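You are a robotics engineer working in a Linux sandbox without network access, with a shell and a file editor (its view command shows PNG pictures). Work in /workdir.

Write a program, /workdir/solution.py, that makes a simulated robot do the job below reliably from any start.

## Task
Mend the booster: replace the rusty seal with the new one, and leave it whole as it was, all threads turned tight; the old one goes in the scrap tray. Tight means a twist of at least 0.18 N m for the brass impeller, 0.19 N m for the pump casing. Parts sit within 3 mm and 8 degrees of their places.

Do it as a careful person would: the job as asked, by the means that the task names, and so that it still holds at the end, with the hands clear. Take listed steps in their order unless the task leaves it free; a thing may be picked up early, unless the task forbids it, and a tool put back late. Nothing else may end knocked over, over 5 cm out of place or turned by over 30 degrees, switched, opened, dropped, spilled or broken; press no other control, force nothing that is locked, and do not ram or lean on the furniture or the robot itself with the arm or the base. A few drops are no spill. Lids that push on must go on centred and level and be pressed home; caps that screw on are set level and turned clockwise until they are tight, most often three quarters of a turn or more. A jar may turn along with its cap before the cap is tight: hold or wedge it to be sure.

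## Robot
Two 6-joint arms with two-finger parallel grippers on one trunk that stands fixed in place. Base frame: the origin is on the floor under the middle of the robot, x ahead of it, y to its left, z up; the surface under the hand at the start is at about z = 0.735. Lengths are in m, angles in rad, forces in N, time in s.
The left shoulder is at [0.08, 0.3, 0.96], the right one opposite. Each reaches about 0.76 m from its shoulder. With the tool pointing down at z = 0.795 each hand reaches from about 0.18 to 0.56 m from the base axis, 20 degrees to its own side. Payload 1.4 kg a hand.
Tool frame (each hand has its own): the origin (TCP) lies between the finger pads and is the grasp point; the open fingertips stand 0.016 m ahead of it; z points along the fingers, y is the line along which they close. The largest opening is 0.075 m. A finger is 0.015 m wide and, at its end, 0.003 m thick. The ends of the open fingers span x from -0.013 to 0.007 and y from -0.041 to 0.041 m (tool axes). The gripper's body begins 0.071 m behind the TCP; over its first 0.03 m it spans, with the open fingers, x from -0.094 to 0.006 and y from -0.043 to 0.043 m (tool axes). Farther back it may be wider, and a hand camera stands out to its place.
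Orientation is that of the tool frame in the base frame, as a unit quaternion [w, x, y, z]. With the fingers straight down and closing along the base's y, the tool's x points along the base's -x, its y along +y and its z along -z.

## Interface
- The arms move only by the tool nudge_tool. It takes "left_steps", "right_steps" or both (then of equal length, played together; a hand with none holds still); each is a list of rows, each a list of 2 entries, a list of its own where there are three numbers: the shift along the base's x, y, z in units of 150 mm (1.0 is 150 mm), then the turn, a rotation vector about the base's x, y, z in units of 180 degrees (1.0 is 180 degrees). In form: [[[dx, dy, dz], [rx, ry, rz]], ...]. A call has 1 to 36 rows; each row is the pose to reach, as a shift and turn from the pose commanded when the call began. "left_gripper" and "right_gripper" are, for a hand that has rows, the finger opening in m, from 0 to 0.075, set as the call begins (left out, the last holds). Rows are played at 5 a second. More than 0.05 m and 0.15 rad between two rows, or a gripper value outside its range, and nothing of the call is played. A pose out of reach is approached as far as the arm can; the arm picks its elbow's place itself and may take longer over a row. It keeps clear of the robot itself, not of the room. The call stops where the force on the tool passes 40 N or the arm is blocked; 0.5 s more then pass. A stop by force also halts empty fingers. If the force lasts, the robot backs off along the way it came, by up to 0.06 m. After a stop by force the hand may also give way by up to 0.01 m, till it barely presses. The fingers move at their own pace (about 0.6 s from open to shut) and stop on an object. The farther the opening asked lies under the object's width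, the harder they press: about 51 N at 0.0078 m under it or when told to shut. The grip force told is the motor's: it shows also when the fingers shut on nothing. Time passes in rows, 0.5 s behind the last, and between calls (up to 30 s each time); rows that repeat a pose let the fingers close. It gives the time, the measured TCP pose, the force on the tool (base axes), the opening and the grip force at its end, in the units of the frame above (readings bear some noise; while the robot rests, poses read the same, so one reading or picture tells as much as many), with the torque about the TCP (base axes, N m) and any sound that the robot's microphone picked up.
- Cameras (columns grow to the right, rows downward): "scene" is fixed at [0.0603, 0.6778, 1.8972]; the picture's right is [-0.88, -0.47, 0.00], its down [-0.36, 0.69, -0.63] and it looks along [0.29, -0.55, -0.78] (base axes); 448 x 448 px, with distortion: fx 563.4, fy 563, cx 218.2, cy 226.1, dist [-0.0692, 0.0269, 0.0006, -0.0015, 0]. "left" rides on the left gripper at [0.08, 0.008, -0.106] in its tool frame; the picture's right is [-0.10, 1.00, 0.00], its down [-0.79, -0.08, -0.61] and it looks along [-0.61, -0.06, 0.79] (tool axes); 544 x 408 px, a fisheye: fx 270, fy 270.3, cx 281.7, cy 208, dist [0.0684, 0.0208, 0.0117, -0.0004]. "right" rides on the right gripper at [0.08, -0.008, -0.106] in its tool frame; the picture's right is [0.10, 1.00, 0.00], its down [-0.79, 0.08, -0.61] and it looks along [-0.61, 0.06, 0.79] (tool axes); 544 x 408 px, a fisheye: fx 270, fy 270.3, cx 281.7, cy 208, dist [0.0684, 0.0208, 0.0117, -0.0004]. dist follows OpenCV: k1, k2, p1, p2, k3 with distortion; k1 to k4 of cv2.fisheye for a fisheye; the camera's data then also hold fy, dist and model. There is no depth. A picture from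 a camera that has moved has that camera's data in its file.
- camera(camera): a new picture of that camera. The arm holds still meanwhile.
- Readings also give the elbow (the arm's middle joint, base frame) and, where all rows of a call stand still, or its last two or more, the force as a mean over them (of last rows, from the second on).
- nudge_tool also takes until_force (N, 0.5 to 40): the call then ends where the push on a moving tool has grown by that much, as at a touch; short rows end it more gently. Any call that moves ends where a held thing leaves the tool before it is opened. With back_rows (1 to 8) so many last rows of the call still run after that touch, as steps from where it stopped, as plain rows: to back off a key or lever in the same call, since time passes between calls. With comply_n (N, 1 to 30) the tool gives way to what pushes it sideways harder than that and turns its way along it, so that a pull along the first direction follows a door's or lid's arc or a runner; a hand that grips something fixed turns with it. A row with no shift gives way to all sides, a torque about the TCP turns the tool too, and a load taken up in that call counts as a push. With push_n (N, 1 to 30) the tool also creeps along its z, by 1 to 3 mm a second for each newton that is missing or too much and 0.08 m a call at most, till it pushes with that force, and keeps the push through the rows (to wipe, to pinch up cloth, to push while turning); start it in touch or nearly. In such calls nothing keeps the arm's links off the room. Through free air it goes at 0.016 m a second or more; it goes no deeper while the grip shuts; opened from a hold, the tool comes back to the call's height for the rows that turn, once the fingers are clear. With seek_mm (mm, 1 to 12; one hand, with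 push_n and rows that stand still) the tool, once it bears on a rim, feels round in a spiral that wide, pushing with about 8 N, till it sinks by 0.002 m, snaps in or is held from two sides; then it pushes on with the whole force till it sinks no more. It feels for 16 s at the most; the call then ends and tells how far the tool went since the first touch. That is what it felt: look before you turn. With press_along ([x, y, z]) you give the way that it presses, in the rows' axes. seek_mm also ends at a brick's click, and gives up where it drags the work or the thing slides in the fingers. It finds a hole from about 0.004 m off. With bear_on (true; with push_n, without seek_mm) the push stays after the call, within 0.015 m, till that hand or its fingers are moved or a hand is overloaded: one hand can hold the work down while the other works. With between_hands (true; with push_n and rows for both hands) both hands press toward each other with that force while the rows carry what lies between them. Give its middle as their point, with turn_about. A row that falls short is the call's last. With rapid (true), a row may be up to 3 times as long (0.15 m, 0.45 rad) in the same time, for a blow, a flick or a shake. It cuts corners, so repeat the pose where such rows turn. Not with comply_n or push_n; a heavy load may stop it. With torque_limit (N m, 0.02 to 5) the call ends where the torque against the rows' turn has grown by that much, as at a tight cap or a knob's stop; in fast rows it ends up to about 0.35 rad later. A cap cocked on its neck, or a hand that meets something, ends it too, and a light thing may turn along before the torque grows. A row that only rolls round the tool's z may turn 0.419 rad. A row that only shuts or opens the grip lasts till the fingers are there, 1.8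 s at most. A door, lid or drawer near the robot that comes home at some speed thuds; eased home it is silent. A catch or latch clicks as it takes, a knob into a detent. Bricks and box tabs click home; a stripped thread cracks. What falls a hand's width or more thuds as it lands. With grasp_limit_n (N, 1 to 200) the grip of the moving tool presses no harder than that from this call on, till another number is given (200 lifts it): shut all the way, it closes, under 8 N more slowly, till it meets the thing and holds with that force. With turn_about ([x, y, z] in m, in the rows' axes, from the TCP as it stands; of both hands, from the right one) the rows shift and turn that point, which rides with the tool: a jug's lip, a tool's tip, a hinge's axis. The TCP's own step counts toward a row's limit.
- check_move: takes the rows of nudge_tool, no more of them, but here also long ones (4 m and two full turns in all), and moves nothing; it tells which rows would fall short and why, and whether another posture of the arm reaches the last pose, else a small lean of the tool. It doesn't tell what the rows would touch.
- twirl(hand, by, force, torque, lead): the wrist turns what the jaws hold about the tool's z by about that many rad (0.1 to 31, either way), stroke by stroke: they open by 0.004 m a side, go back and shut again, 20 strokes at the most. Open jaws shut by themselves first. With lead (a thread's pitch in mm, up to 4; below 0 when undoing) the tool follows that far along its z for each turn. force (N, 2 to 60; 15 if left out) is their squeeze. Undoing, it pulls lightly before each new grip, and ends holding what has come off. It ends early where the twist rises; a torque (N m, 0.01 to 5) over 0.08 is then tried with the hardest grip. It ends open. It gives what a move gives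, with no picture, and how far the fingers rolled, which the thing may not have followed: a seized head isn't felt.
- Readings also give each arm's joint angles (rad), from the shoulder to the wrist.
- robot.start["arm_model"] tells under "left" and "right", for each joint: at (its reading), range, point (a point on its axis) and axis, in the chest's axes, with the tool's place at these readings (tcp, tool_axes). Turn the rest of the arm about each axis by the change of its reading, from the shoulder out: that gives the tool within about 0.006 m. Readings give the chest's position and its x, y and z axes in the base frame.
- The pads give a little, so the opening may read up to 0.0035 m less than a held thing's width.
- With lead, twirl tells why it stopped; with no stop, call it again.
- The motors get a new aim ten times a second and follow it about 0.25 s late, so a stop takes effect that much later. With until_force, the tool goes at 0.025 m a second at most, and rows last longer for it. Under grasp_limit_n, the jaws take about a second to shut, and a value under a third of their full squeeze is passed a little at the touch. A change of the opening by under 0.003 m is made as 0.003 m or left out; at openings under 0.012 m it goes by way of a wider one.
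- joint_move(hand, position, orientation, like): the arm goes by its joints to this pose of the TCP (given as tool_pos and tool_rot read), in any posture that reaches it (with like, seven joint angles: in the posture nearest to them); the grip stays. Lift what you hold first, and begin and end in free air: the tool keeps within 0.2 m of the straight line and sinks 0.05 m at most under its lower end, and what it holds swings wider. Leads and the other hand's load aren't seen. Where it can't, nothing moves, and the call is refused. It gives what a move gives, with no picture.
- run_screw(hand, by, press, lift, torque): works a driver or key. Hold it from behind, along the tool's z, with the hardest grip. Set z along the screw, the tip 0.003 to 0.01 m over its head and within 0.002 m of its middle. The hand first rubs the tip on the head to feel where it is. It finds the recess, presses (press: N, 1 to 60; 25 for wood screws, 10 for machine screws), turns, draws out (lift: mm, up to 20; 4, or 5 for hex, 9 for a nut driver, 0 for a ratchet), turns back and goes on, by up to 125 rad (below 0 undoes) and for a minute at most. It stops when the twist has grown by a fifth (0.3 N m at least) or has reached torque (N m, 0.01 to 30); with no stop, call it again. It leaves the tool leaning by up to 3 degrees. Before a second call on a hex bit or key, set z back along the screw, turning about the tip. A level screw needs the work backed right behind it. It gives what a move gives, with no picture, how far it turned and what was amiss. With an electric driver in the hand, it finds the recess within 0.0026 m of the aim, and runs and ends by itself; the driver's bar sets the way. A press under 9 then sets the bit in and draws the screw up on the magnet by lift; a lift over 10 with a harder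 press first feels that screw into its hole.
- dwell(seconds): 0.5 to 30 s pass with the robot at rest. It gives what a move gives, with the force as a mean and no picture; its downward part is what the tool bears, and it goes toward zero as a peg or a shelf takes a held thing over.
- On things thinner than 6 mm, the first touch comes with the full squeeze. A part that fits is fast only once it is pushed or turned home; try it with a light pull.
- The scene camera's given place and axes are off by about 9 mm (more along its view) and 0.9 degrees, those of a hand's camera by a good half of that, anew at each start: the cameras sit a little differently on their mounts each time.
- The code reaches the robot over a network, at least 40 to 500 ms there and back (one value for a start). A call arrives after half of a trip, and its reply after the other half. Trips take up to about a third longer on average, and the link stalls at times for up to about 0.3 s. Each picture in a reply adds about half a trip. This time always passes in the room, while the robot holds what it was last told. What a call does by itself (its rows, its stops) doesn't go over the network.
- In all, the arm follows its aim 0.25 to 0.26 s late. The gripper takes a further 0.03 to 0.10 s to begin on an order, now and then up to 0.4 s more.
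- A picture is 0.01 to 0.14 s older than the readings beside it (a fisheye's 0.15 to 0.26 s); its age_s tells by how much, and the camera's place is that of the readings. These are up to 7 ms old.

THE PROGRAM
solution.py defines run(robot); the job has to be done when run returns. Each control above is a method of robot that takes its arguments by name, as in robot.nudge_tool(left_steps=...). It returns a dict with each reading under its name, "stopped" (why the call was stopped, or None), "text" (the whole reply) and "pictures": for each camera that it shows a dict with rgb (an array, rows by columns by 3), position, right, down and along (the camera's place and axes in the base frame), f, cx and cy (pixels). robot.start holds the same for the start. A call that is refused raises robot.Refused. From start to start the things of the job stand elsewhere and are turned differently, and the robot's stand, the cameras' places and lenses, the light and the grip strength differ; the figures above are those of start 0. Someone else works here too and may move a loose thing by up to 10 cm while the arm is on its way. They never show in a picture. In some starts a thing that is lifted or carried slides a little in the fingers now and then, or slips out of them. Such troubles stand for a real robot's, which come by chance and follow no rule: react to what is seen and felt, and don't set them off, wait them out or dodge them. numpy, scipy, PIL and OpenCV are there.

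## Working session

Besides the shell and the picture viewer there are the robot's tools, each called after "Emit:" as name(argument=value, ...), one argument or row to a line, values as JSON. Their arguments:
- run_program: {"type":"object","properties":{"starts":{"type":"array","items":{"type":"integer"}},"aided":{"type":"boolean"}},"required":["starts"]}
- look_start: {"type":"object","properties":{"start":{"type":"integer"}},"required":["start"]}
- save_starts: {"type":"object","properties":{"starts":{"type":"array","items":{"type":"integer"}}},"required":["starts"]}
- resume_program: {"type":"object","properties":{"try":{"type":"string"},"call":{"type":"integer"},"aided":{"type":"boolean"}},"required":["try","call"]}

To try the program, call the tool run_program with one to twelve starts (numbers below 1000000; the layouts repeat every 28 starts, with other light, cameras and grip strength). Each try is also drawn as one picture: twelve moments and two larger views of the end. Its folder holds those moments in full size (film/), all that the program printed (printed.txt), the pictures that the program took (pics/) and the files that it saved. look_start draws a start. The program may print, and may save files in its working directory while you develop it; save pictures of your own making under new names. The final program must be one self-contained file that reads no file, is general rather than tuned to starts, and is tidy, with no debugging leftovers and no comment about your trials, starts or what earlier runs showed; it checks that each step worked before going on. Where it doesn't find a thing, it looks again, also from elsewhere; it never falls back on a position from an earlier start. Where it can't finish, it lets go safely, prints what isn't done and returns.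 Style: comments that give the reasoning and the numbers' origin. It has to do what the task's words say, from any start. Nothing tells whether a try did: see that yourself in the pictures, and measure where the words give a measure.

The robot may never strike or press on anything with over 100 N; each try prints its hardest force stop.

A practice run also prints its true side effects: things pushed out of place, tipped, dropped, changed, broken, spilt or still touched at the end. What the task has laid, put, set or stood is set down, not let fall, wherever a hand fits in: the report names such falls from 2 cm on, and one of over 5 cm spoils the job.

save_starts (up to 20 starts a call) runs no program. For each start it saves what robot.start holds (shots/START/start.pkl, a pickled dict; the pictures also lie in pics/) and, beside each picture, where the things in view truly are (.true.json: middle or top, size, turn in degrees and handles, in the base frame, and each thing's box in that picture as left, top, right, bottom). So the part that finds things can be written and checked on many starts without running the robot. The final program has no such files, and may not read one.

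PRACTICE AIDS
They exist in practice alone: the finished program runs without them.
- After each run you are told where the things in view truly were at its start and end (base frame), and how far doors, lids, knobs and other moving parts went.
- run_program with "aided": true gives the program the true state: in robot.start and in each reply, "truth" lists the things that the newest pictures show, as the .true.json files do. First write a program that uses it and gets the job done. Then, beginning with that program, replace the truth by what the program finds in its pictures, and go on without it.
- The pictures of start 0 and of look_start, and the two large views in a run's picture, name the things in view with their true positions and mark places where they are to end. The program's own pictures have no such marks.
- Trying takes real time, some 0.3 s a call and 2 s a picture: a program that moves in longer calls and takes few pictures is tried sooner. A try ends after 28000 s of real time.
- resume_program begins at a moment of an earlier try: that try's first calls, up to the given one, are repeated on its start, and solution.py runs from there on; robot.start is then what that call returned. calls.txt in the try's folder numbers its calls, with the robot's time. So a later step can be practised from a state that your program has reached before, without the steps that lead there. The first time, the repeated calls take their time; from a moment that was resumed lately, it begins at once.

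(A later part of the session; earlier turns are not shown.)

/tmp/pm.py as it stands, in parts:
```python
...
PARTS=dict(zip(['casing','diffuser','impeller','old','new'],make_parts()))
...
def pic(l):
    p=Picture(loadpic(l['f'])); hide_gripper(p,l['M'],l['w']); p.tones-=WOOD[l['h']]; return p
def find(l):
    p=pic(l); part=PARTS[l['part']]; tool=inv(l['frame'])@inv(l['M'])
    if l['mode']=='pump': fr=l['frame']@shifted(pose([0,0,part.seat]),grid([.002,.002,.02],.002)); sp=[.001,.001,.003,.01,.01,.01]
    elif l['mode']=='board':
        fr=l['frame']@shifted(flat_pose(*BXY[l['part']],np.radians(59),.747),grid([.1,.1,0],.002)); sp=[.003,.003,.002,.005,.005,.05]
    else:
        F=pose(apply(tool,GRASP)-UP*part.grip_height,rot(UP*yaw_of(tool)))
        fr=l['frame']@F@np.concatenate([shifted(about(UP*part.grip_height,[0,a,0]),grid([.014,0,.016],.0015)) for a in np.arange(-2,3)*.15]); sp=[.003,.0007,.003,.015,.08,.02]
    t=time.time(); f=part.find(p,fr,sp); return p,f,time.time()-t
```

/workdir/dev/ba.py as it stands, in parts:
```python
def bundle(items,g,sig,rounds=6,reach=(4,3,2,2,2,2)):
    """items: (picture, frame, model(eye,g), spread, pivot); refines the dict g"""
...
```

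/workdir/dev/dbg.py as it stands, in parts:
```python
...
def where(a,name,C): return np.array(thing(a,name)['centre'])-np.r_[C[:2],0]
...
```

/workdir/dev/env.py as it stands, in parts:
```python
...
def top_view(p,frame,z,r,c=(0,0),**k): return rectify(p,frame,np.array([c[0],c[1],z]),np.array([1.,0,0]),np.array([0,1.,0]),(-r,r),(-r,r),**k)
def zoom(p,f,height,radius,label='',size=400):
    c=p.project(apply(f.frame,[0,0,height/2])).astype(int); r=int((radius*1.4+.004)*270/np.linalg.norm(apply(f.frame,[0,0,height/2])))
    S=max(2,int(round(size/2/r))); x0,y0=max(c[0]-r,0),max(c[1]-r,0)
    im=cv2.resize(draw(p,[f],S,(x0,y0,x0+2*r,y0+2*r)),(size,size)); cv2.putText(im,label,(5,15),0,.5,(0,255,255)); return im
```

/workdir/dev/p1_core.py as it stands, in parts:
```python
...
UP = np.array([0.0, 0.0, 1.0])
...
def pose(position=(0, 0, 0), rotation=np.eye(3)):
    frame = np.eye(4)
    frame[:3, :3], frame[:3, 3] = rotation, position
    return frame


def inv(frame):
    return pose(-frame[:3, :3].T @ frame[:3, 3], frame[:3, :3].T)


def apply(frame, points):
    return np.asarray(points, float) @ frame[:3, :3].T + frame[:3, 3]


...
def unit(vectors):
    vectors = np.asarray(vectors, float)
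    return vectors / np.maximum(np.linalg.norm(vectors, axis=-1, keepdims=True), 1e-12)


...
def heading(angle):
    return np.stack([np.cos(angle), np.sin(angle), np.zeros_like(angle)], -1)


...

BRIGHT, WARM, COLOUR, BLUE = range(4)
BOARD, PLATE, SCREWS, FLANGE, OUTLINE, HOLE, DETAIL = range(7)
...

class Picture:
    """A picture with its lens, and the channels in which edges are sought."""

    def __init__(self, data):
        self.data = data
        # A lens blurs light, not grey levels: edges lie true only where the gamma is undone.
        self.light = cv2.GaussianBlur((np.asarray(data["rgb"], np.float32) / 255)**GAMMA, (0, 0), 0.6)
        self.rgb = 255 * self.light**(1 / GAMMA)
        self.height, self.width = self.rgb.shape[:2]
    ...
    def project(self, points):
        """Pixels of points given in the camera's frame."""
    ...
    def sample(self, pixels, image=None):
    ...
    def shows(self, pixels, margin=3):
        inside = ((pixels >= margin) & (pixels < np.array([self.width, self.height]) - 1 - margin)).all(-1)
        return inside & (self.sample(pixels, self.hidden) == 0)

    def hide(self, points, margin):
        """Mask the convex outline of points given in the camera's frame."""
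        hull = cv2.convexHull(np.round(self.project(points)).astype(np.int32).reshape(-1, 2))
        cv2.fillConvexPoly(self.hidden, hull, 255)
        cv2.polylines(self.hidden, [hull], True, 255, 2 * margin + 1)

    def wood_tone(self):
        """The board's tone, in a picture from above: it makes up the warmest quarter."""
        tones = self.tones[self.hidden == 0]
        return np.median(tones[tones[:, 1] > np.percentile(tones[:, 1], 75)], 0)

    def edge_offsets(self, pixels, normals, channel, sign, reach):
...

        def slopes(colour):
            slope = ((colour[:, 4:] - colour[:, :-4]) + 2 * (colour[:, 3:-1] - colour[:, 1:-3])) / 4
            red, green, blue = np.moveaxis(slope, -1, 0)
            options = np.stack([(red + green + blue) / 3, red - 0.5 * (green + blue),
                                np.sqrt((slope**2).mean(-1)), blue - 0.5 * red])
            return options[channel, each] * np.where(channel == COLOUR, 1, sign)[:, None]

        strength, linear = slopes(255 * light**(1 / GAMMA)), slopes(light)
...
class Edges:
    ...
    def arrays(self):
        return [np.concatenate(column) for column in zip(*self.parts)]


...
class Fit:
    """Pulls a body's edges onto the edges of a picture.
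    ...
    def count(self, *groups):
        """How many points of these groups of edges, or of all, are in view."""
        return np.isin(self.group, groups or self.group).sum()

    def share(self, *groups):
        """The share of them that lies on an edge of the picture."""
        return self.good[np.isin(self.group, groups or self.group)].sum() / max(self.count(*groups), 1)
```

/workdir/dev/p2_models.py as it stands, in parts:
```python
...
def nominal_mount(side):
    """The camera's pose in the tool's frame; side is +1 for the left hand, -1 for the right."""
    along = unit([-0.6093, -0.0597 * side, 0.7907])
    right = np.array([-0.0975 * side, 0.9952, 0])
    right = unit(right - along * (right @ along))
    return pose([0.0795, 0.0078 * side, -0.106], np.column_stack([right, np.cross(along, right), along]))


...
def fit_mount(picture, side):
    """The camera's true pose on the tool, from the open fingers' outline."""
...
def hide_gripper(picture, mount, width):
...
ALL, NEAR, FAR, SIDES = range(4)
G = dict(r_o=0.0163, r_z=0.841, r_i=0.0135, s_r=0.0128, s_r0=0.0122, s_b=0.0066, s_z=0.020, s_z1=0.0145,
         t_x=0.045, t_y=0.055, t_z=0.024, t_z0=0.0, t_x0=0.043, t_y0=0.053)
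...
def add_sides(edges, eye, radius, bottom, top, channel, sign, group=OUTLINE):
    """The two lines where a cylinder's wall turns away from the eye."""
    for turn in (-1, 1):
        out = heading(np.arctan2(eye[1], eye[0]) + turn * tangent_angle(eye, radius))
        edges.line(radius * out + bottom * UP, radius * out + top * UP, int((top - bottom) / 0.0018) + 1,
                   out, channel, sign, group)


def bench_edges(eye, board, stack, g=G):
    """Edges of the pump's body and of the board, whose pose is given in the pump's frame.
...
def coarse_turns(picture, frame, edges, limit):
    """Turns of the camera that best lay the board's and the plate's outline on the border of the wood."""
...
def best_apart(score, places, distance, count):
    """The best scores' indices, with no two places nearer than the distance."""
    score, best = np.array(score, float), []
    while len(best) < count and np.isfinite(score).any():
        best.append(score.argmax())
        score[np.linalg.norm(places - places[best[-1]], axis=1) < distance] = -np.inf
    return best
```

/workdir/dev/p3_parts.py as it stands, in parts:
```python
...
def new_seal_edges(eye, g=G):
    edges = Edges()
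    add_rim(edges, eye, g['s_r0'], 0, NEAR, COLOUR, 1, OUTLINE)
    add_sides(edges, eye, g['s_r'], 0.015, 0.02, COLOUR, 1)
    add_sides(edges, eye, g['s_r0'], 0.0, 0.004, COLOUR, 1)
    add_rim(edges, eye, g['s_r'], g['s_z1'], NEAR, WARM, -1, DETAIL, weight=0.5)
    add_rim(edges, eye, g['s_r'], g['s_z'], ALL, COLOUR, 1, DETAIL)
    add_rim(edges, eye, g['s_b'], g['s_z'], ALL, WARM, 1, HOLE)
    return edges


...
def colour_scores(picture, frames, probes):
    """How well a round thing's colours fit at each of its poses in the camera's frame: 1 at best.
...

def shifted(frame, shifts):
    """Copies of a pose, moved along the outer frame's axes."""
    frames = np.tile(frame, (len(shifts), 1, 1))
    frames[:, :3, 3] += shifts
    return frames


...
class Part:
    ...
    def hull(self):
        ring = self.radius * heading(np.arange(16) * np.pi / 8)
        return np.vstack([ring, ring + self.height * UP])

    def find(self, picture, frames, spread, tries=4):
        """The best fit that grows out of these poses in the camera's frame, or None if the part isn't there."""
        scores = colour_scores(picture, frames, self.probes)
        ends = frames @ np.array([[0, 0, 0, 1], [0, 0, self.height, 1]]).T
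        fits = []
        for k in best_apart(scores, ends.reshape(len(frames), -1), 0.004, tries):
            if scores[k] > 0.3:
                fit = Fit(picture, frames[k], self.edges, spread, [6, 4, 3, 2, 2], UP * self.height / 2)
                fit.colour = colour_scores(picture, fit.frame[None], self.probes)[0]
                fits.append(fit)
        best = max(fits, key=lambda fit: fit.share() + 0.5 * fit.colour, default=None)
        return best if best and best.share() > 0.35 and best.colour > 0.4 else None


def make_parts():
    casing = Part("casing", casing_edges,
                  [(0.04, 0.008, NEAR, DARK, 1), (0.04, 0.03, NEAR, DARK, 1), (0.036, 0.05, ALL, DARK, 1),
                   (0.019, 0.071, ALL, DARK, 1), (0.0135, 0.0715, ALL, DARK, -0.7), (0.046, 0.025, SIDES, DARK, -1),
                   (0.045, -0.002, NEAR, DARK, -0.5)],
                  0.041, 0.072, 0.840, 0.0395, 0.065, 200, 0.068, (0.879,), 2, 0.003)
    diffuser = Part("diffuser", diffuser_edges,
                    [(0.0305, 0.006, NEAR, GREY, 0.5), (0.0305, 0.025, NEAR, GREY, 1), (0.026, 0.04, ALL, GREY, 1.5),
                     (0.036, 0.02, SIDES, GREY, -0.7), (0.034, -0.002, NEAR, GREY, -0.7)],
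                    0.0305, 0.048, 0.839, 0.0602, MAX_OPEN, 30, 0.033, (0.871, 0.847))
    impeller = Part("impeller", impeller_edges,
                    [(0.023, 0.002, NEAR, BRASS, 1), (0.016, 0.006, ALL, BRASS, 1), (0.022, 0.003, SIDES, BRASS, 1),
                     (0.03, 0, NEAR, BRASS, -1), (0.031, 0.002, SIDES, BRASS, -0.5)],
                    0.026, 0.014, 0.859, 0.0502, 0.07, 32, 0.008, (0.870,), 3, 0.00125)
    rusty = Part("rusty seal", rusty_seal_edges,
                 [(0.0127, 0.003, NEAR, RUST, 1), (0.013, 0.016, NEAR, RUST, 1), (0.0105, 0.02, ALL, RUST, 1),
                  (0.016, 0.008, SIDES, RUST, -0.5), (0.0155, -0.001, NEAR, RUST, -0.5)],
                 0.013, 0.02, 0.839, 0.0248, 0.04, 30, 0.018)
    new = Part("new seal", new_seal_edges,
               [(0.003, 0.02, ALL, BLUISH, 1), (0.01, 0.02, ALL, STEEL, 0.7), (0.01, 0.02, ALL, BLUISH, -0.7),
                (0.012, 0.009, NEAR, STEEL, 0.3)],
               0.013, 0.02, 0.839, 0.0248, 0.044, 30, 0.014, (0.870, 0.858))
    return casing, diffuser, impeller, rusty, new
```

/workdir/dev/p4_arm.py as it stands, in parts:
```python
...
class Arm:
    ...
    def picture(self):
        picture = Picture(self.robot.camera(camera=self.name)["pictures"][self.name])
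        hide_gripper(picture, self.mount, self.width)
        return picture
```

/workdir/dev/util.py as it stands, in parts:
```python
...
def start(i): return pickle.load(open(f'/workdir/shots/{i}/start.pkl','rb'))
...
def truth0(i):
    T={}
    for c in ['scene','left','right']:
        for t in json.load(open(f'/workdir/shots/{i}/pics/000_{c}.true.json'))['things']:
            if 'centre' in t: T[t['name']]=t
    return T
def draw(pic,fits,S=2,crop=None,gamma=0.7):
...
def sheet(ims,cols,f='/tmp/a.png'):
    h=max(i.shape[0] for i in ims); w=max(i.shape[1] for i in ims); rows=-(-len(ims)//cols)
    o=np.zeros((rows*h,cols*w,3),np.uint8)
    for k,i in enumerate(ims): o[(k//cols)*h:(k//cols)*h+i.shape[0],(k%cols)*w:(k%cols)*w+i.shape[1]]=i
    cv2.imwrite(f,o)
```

View /tmp/a.png

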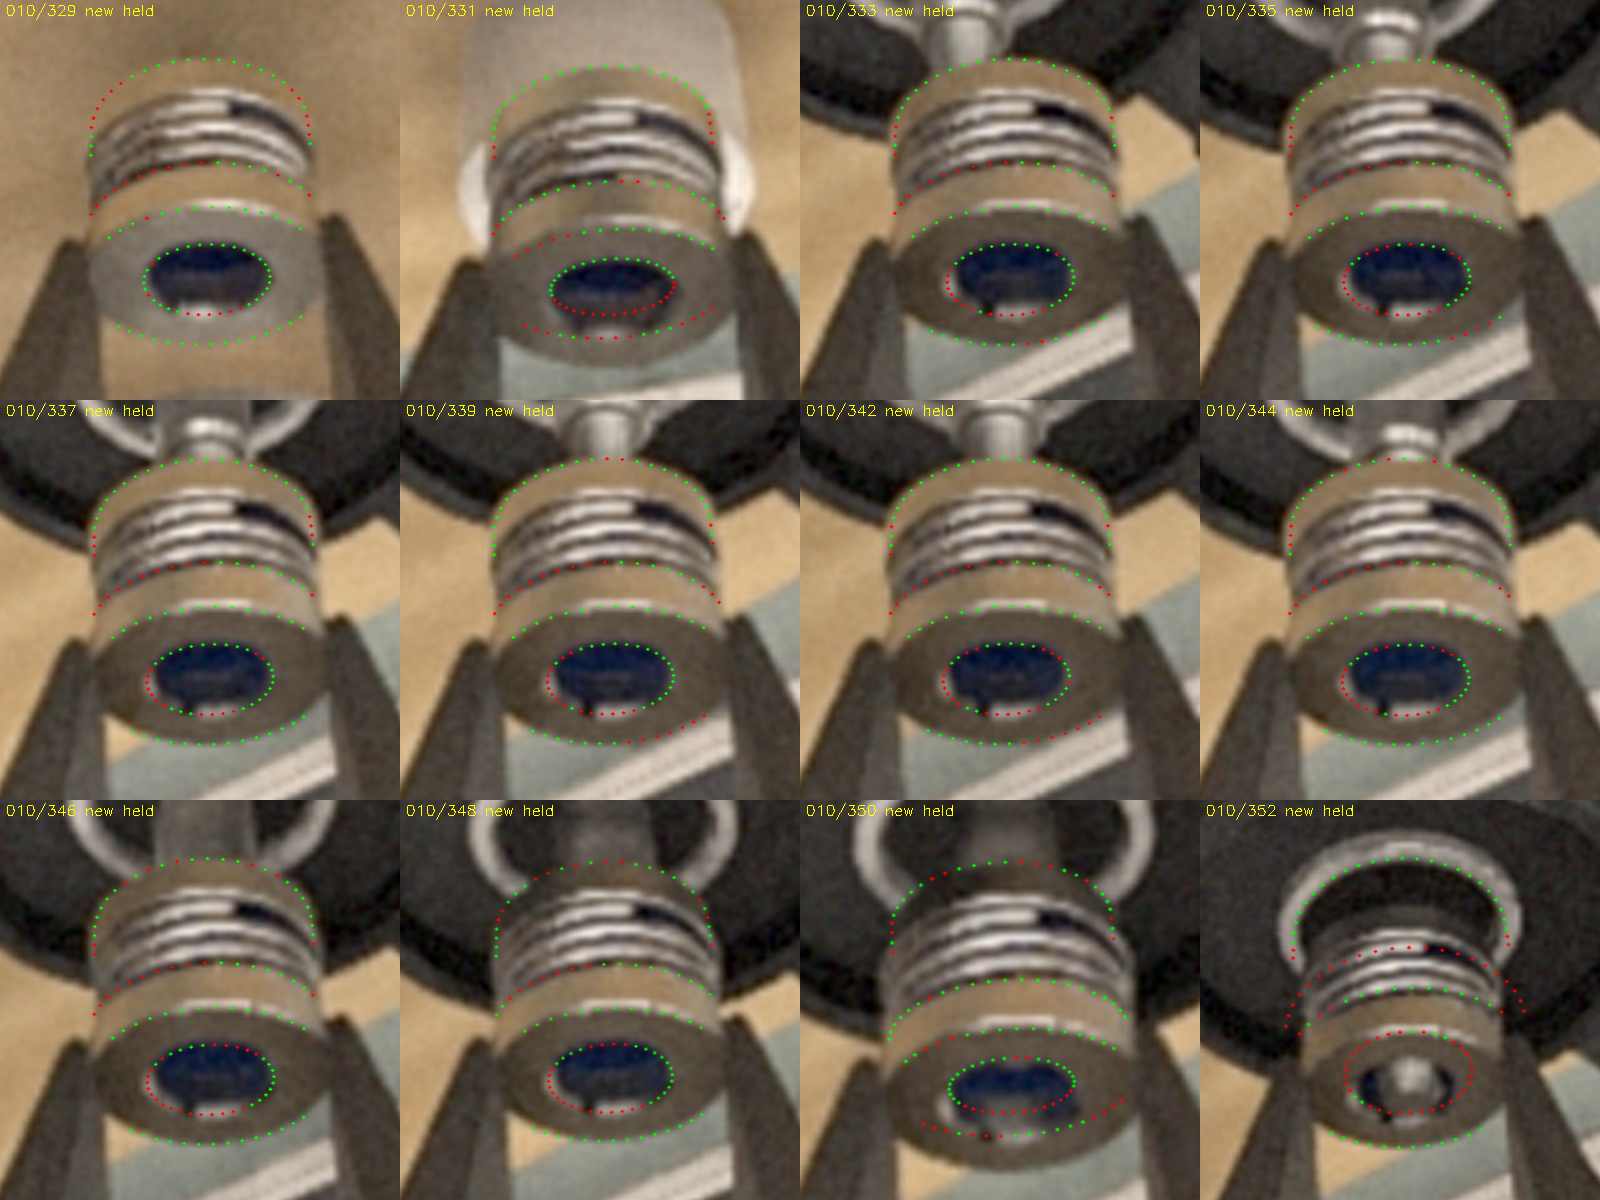

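```bash
cd /workdir; python3 - <<'E'
s=open('dev/p3_parts.py').read()
a=s.index('    def find(self'); b=s.index('def make_parts')
s=s[:a]+'''    def fit(self, picture, frame, spread, reaches=(4, 3, 2, 2)):
        fit = Fit(picture, frame, self.edges, spread, reaches, UP * self.height / 2)
        fit.colour = colour_scores(picture, fit.frame[None], self.probes)[0]
        fit.quality = fit.share() + 0.4 * fit.colour
        fit.sound = fit.share() > 0.4 and fit.colour > 0.35
        return fit

    def find(self, picture, frames, spread, penalty=0.0):
        """The best fit that grows out of these poses in the camera's frame, or None if the part isn't there.

        The colours tell roughly where it may be; around each such place the edges pick the poses worth a fit.
        """
        penalty = np.broadcast_to(penalty, len(frames))
        colours = colour_scores(picture, frames, self.probes)
        middles = frames[:, :3, 3] + frames[:, :3, 2] * self.height / 2
        best, most = None, 0.0
        for seed in best_apart(np.where(colours > 0.3, colours, -np.inf), middles, 0.025, 3):
            near = np.flatnonzero((np.linalg.norm(middles - middles[seed], axis=1) < 0.025)
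                                  & (colours > 0.6 * colours[seed]))
            near = near[np.argsort(-colours[near])[:2500]]
            scores = edge_scores(picture, frames[near], self.edges(inv(frames[seed])[:3, 3]))
            for k in near[best_apart(scores + 0.3 * colours[near] - penalty[near], middles[near], 0.0025, 5)]:
                fit = self.fit(picture, frames[k], spread)
                if fit.sound and fit.quality - penalty[k] > most:
                    best, most = fit, fit.quality - penalty[k]
        return best


'''+s[b:]
s=s.replace('''def shifted(frame''','''def edge_scores(picture, frames, edges):
    """The share of a thing's edges that has a fitting contrast across it, for each of its poses."""
    points, tangents, across, channel, sign = (column[::2] for column in edges.arrays()[:5])
    pixels, ahead, beside = (picture.project(np.einsum("kij,nj->kni", frames[:, :3, :3], points + 2e-4 * way)
                                             + frames[:, None, :3, 3]) for way in (0, tangents, across))
    normals = unit(ahead - pixels)[..., ::-1] * [1, -1]
    normals *= 2 * np.sign(((beside - pixels) * normals).sum(-1))[..., None]
    rise = contrast(picture.sample(pixels + normals) - picture.sample(pixels - normals), channel, sign)
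    return (np.clip(rise / 25, -0.3, 1) * picture.shows(pixels)).mean(1)


def shifted(frame''')
s=s.replace("""    add_sides(edges, eye, g['s_r'], 0.015, 0.02, COLOUR, 1)
    add_sides(edges, eye, g['s_r0'], 0.0, 0.004, COLOUR, 1)
""","""    add_sides(edges, eye, g['s_rs'], 0.0, 0.02, COLOUR, 1)
""")
open('dev/p3_parts.py','w').write(s)
s=open('dev/p1_core.py').read()
s=s.replace('''        def slopes(colour):
            slope = ((colour[:, 4:] - colour[:, :-4]) + 2 * (colour[:, 3:-1] - colour[:, 1:-3])) / 4
            red, green, blue = np.moveaxis(slope, -1, 0)
            options = np.stack([(red + green + blue) / 3, red - 0.5 * (green + blue),
                                np.sqrt((slope**2).mean(-1)), blue - 0.5 * red])
            return options[channel, each] * np.where(channel == COLOUR, 1, sign)[:, None]
''','''        def slopes(colour):
            slope = ((colour[:, 4:] - colour[:, :-4]) + 2 * (colour[:, 3:-1] - colour[:, 1:-3])) / 4
            return contrast(slope, channel[:, None], sign[:, None])
''')
s=s.replace("BRIGHT, WARM, COLOUR, BLUE = range(4)","BRIGHT, WARM, COLOUR = range(3)")
s=s.replace('''class Picture:''','''def contrast(change, channel, sign):
    """How far a change of colour goes the expected way: in brightness, in warmth, or any way at all."""
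    red, green, blue = np.moveaxis(change, -1, 0)
    return np.where(channel == COLOUR, np.sqrt((change**2).mean(-1)),
                    sign * np.where(channel == BRIGHT, (red + green + blue) / 3, red - 0.5 * (green + blue)))


class Picture:''')
open('dev/p1_core.py','w').write(s)
s=open('dev/p2_models.py').read()
s=s.replace("s_r0=0.0122,","s_r0=0.0127, s_rs=0.0128,")
open('dev/p2_models.py','w').write(s)
s=open('/tmp/pm.py').read()
s=s.replace("t=time.time(); f=part.find(p,fr,sp)","pen=0 if l['mode']!='held' else .3*np.abs((inv(l['frame'])@fr)[:,:2,2]).sum(1)\n    t=time.time(); f=part.find(p,fr,sp,pen)")
open('/tmp/pm.py','w').write(s)
E
cat > /tmp/s.py <<'E'
exec(open('/tmp/pm.py').read())
ims=[]; items=[]
for l in L:
    p,f,t=find(l); tag=f"{l['f'][5:8]}/{l['f'][21:24]} {l['part']} {l['mode']}"
    if f is None: print(tag,'NONE'); continue
    P=inv(l['frame'])@f.frame
    if l['part'] in('new',) or f.share()<.6 or f.colour<.6: print(tag,round(f.share(),2),round(f.colour,2),(P[:3,3]*1000).round(1),np.degrees(P[:2,2]).round(1),round(t,2))
    if l['part']=='new' and l['mode']=='held' and int(tag[4:7])<350: items.append((p,f.frame,new_seal_edges,[.002,.001,.002,.02,.02,.02],UP*.01))
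    if l['part']=='new' and l['mode']=='board': items.append((p,l['frame']@pose([P[0,3],P[1,3],.747]),new_seal_edges,[.002,.002,.001,.003,.003,.02],UP*.01))
g,fits=bundle(items,G,dict(s_r=.0002,s_r0=.001,s_rs=.001,s_b=.001,s_z=.0003,s_z1=.001))
sheet([zoom(it[0],f,.02,.013) for it,f in list(zip(items,fits))[3:15]],4)
E
python3 /tmp/s.py
```

```text
{'left': array([4.9732, 0.6218, 0.2349], dtype=float32)}
{'left': array([4.9732, 0.6218, 0.2349], dtype=float32), 'right': array([4.9858, 0.4955, 0.1604], dtype=float32)}
013/504 diffuser held 0.83 0.57 [ 65.1 169.7 889.9] [ 0.9 -0.4] 0.24
007/127 impeller pump 0.41 0.73 [  1.5  -2.8 859.7] [-0.5 -0.8] 0.03
007/134 impeller pump 0.56 1.0 [  0.7  -0.6 857.9] [ 0.2 -0.4] 0.03
009/261 old pump 0.54 0.92 [  1.    1.2 837.8] [0.1 0. ] 0.03
009/263 old pump 0.59 0.77 [  0.2   1.5 838.3] [-0.1  0. ] 0.03
009/265 old pump 0.56 0.94 [  2.3   0.3 836.9] [-0.1  0. ] 0.03
009/267 old pump 0.59 0.35 [ -0.4   0.  839.8] [-0.1  0.2] 0.03
009/274 old pump 0.52 0.94 [  0.5   0.7 838.7] [0. 0.] 0.03
009/276 old pump 0.49 0.92 [  1.4   1.5 838. ] [0. 0.] 0.03
009/285 old held 0.57 0.82 [ -0.1   0.1 848.2] [-2.  -1.2] 0.12
009/287 old held 0.58 0.82 [  0.    0.3 854.5] [-2.  -1.8] 0.12
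009/292 old held 0.6 0.82 [ -2.4  -1.9 866.9] [-1.3 -0.9] 0.11
010/315 new board 0.53 0.99 [-34.1 194.1 746.9] [ 0.1 -0. ] 0.2
010/317 new board 0.55 0.97 [-34.7 194.2 747.2] [-0.1 -0.1] 0.2
010/319 new board 0.54 0.94 [-34.7 194.2 747.3] [ 0.1 -0.2] 0.2
010/321 new board 0.63 0.98 [-34.4 194.3 747. ] [0.2 0. ] 0.2
010/323 new board 0.64 0.98 [-34.3 194.  746.9] [ 0.1 -0. ] 0.2
010/325 new board 0.57 1.0 [-34.4 193.8 747. ] [0. 0.] 0.21
010/329 new held 0.69 0.83 [-37.1 194.7 761. ] [ 0.5 -0.5] 0.21
010/331 new held 0.69 0.74 [-38.1 195.1 870.4] [ 0.2 -0.7] 0.24
010/333 new held 0.72 0.95 [  2.9   2.8 873.8] [-0.9 -0.3] 0.22
010/335 new held 0.71 0.95 [  1.    0.5 870.8] [-0.3 -0.2] 0.23
010/337 new held 0.74 1.0 [ -2.1   0.8 871.8] [-0.1 -0.1] 0.24
010/339 new held 0.68 0.98 [ -1.1  -0.1 875.5] [-0.7  0.3] 0.23
010/342 new held 0.7 0.98 [ -0.9  -0.3 874.7] [-0.6  0.3] 0.15
010/344 new held 0.72 0.96 [ -1.4   0.2 869.5] [-0.8  0.2] 0.24
010/346 new held 0.72 0.96 [ -1.3  -0.1 864.3] [-0.8  0.5] 0.15
010/348 new held 0.7 0.92 [ -1.4   0.1 859.7] [-0.9  0.5] 0.23
010/350 new held 0.7 0.74 [ -0.6  -0.4 857. ] [-0.6  0.6] 0.23
010/352 new held 0.62 0.49 [ -0.9   0.2 849.6] [-0.4  0.1] 0.27
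011/358 new pump 0.56 0.5 [ -0.7   0.3 850.5] [-0.1  0.1] 0.07
share 0.688 0.5788031327606186 s_r=0.01266(0.05) s_r0=0.01301(0.08) s_rs=0.01273(0.05) s_b=0.00684(0.03) s_z=0.01993(0.09) s_z1=0.01493(0.10)
```

View /tmp/a.png

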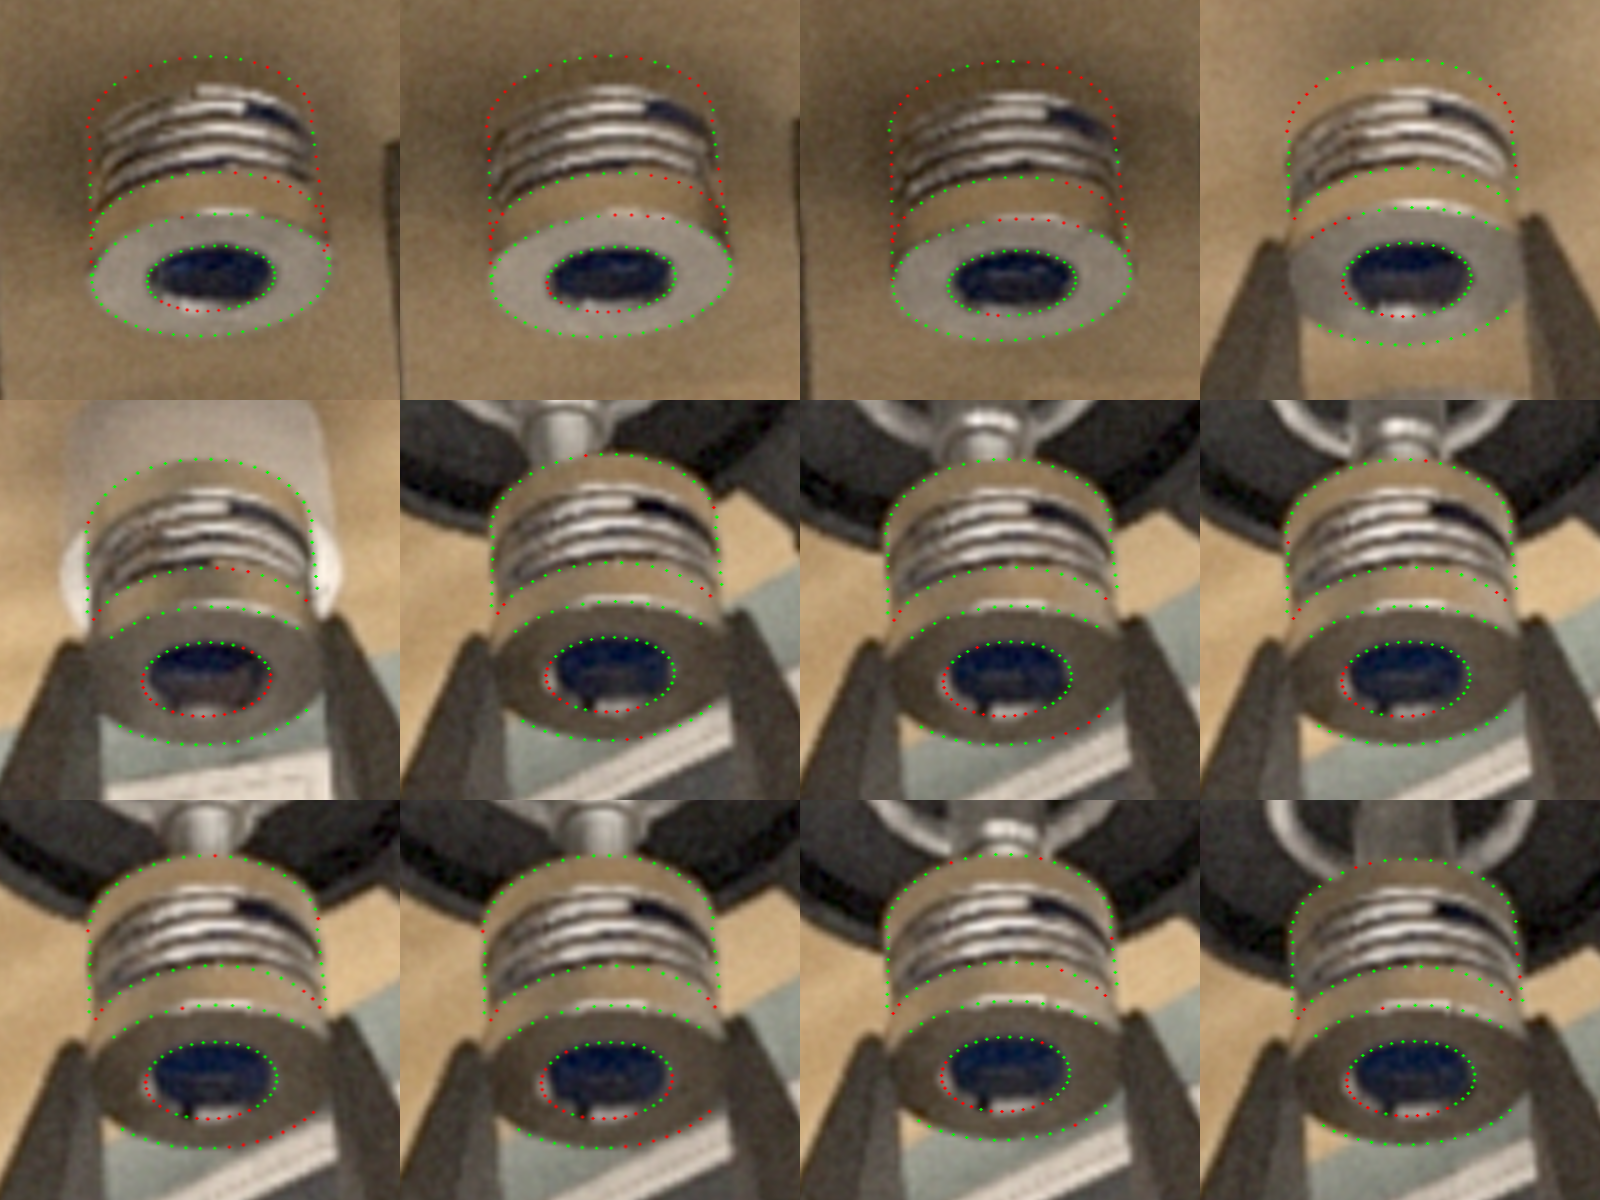

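```bash
cd /workdir; sed -i 's/s_r=0.0128, s_r0=0.0127, s_rs=0.0128, s_b=0.0066, s_z=0.020, s_z1=0.0145/s_r=0.0128, s_r0=0.013, s_rs=0.0128, s_b=0.0069, s_z=0.020, s_z1=0.015/' dev/p2_models.py
cat > /tmp/s.py <<'E'
exec(open('/tmp/pm.py').read())
items=[]
for l in L:
    if l['part'] in('old','new') and l['mode']!='board' and np.linalg.norm((inv(l['frame'])@inv(l['M']))[:2,3])<.05:
        p=pic(l); z=inv(l['frame'])@inv(l['M'])
        if l['mode']=='held':
            _,f,_=find(l); p.hide(apply(f.frame,PARTS['new'].hull()),2); st=[]
        else: st=[(.013,.839,.859)]
        items.append((p,l['frame'],lambda e,g,st=st:bench_edges(e,np.eye(4),st,g),[.003]*3+[.01]*3,inv(l['frame'])[:3,3]))
g,fits=bundle(items,G,dict(r_o=.001,r_z=.002)); print([ (round(f.share(DETAIL),2),int(f.count(DETAIL))) for f in fits])
ims=[draw(it[0],[f],2,(150,0,400,200)) for it,f in list(zip(items,fits))[::4]][:4]
# stud and motor tones
acc=[];acc2=[]
for i in (0,3,7,10,14,22,26,17):
    s=start(i); C=truth0(i)['pump casing']['centre']; p=Picture(s['pictures']['left']); M=inv(fit_mount(p,1).frame); hide_gripper(p,M,.075)
    cam=pose(-np.r_[C[:2],0])@p.given@inv(nominal_mount(1))@M; piv=cam[:3,3]; m=lambda e:bench_edges(e,np.eye(4),[(.041,.84,.912)])
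    b=max([Fit(p,inv(cam),m,[.012]*3+[.06]*3,[14,10,7,5,3,2,2],piv,s) for s in coarse_turns(p,inv(cam),m(piv),.12)+[()]],key=lambda f:f.merit)
    ims.append(top_view(p,b.frame,.75,40,(-.07,.17),S=5)); T=p.tones-p.wood_tone()
    a0=np.arctan2(piv[1],piv[0])
    for z in(.775,.80):
        px=p.project(apply(b.frame,.04*heading(a0+np.linspace(-.9,.9,7))+z*UP)); acc.append(p.sample(px[p.shows(px)],T))
    px=p.project(apply(b.frame,.055*heading(a0+np.linspace(-.9,.9,7))+.754*UP)); acc2.append(p.sample(px[p.shows(px)],T))
print('motor',np.percentile(np.vstack(acc),[10,30,50,90],axis=0).T,'plate',np.percentile(np.vstack(acc2),[10,50,90],axis=0).T)
sheet(ims,4)
E
python3 /tmp/s.py; grep -h -o "'stopped': '[^']*'" runs/*/printed.txt | sed 's/[0-9.]\+/N/g' | sort | uniq -c; grep -h -o "'[a-z][a-z _]*[^']*':" runs/01[0-7]*/printed.txt | sed 's/[0-9.]\+/N/g' | sort | uniq -c | sort -rn | head -20
```

```text
{'left': array([4.9732, 0.6218, 0.2349], dtype=float32)}
{'left': array([4.9732, 0.6218, 0.2349], dtype=float32), 'right': array([4.9858, 0.4955, 0.1604], dtype=float32)}
share 0.918 0.8723801077744533 r_o=0.01645(0.02) r_z=0.84194(0.06)
[(np.float64(0.94), 38), (np.float64(0.96), 38), (np.float64(0.69), 38), (np.float64(0.96), 38), (np.float64(0.96), 38), (np.float64(0.94), 38), (np.float64(0.9), 34), (np.float64(0.93), 36), (np.float64(0.92), 38), (np.float64(0.96), 42), (np.float64(0.91), 48), (np.float64(0.95), 48), (np.float64(0.96), 48), (np.float64(0.94), 47), (np.float64(0.97), 48), (np.float64(0.96), 48), (np.float64(0.94), 46), (np.float64(0.97), 41), (np.float64(0.97), 39), (np.float64(0.94), 37), (np.float64(0.91), 34), (np.float64(0.88), 38)]
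motor [[-1.1423 -1.056  -0.9737 -0.5998]
 [-1.26   -1.2092 -1.1668 -0.8065]
 [-0.5705 -0.5393 -0.5167 -0.3104]] plate [[-0.8409 -0.7767 -0.6177]
 [-0.6039 -0.592  -0.5799]
 [-0.2329 -0.2222 -0.2114]]
      1 'stopped': 'stopped in row N (left hand): the held thing left the tool; the commanded pose is now the measured one'
      2 'stopped': 'stopped in row N (left hand): the torque grew by the amount asked; the commanded pose is now the measured one'
      4 'stopped':
      3 'stopped in row N (left hand)':
      1 'stopped in row N (right hand)':
      1 'left hand out of reach, approached as far as the arm can':
```

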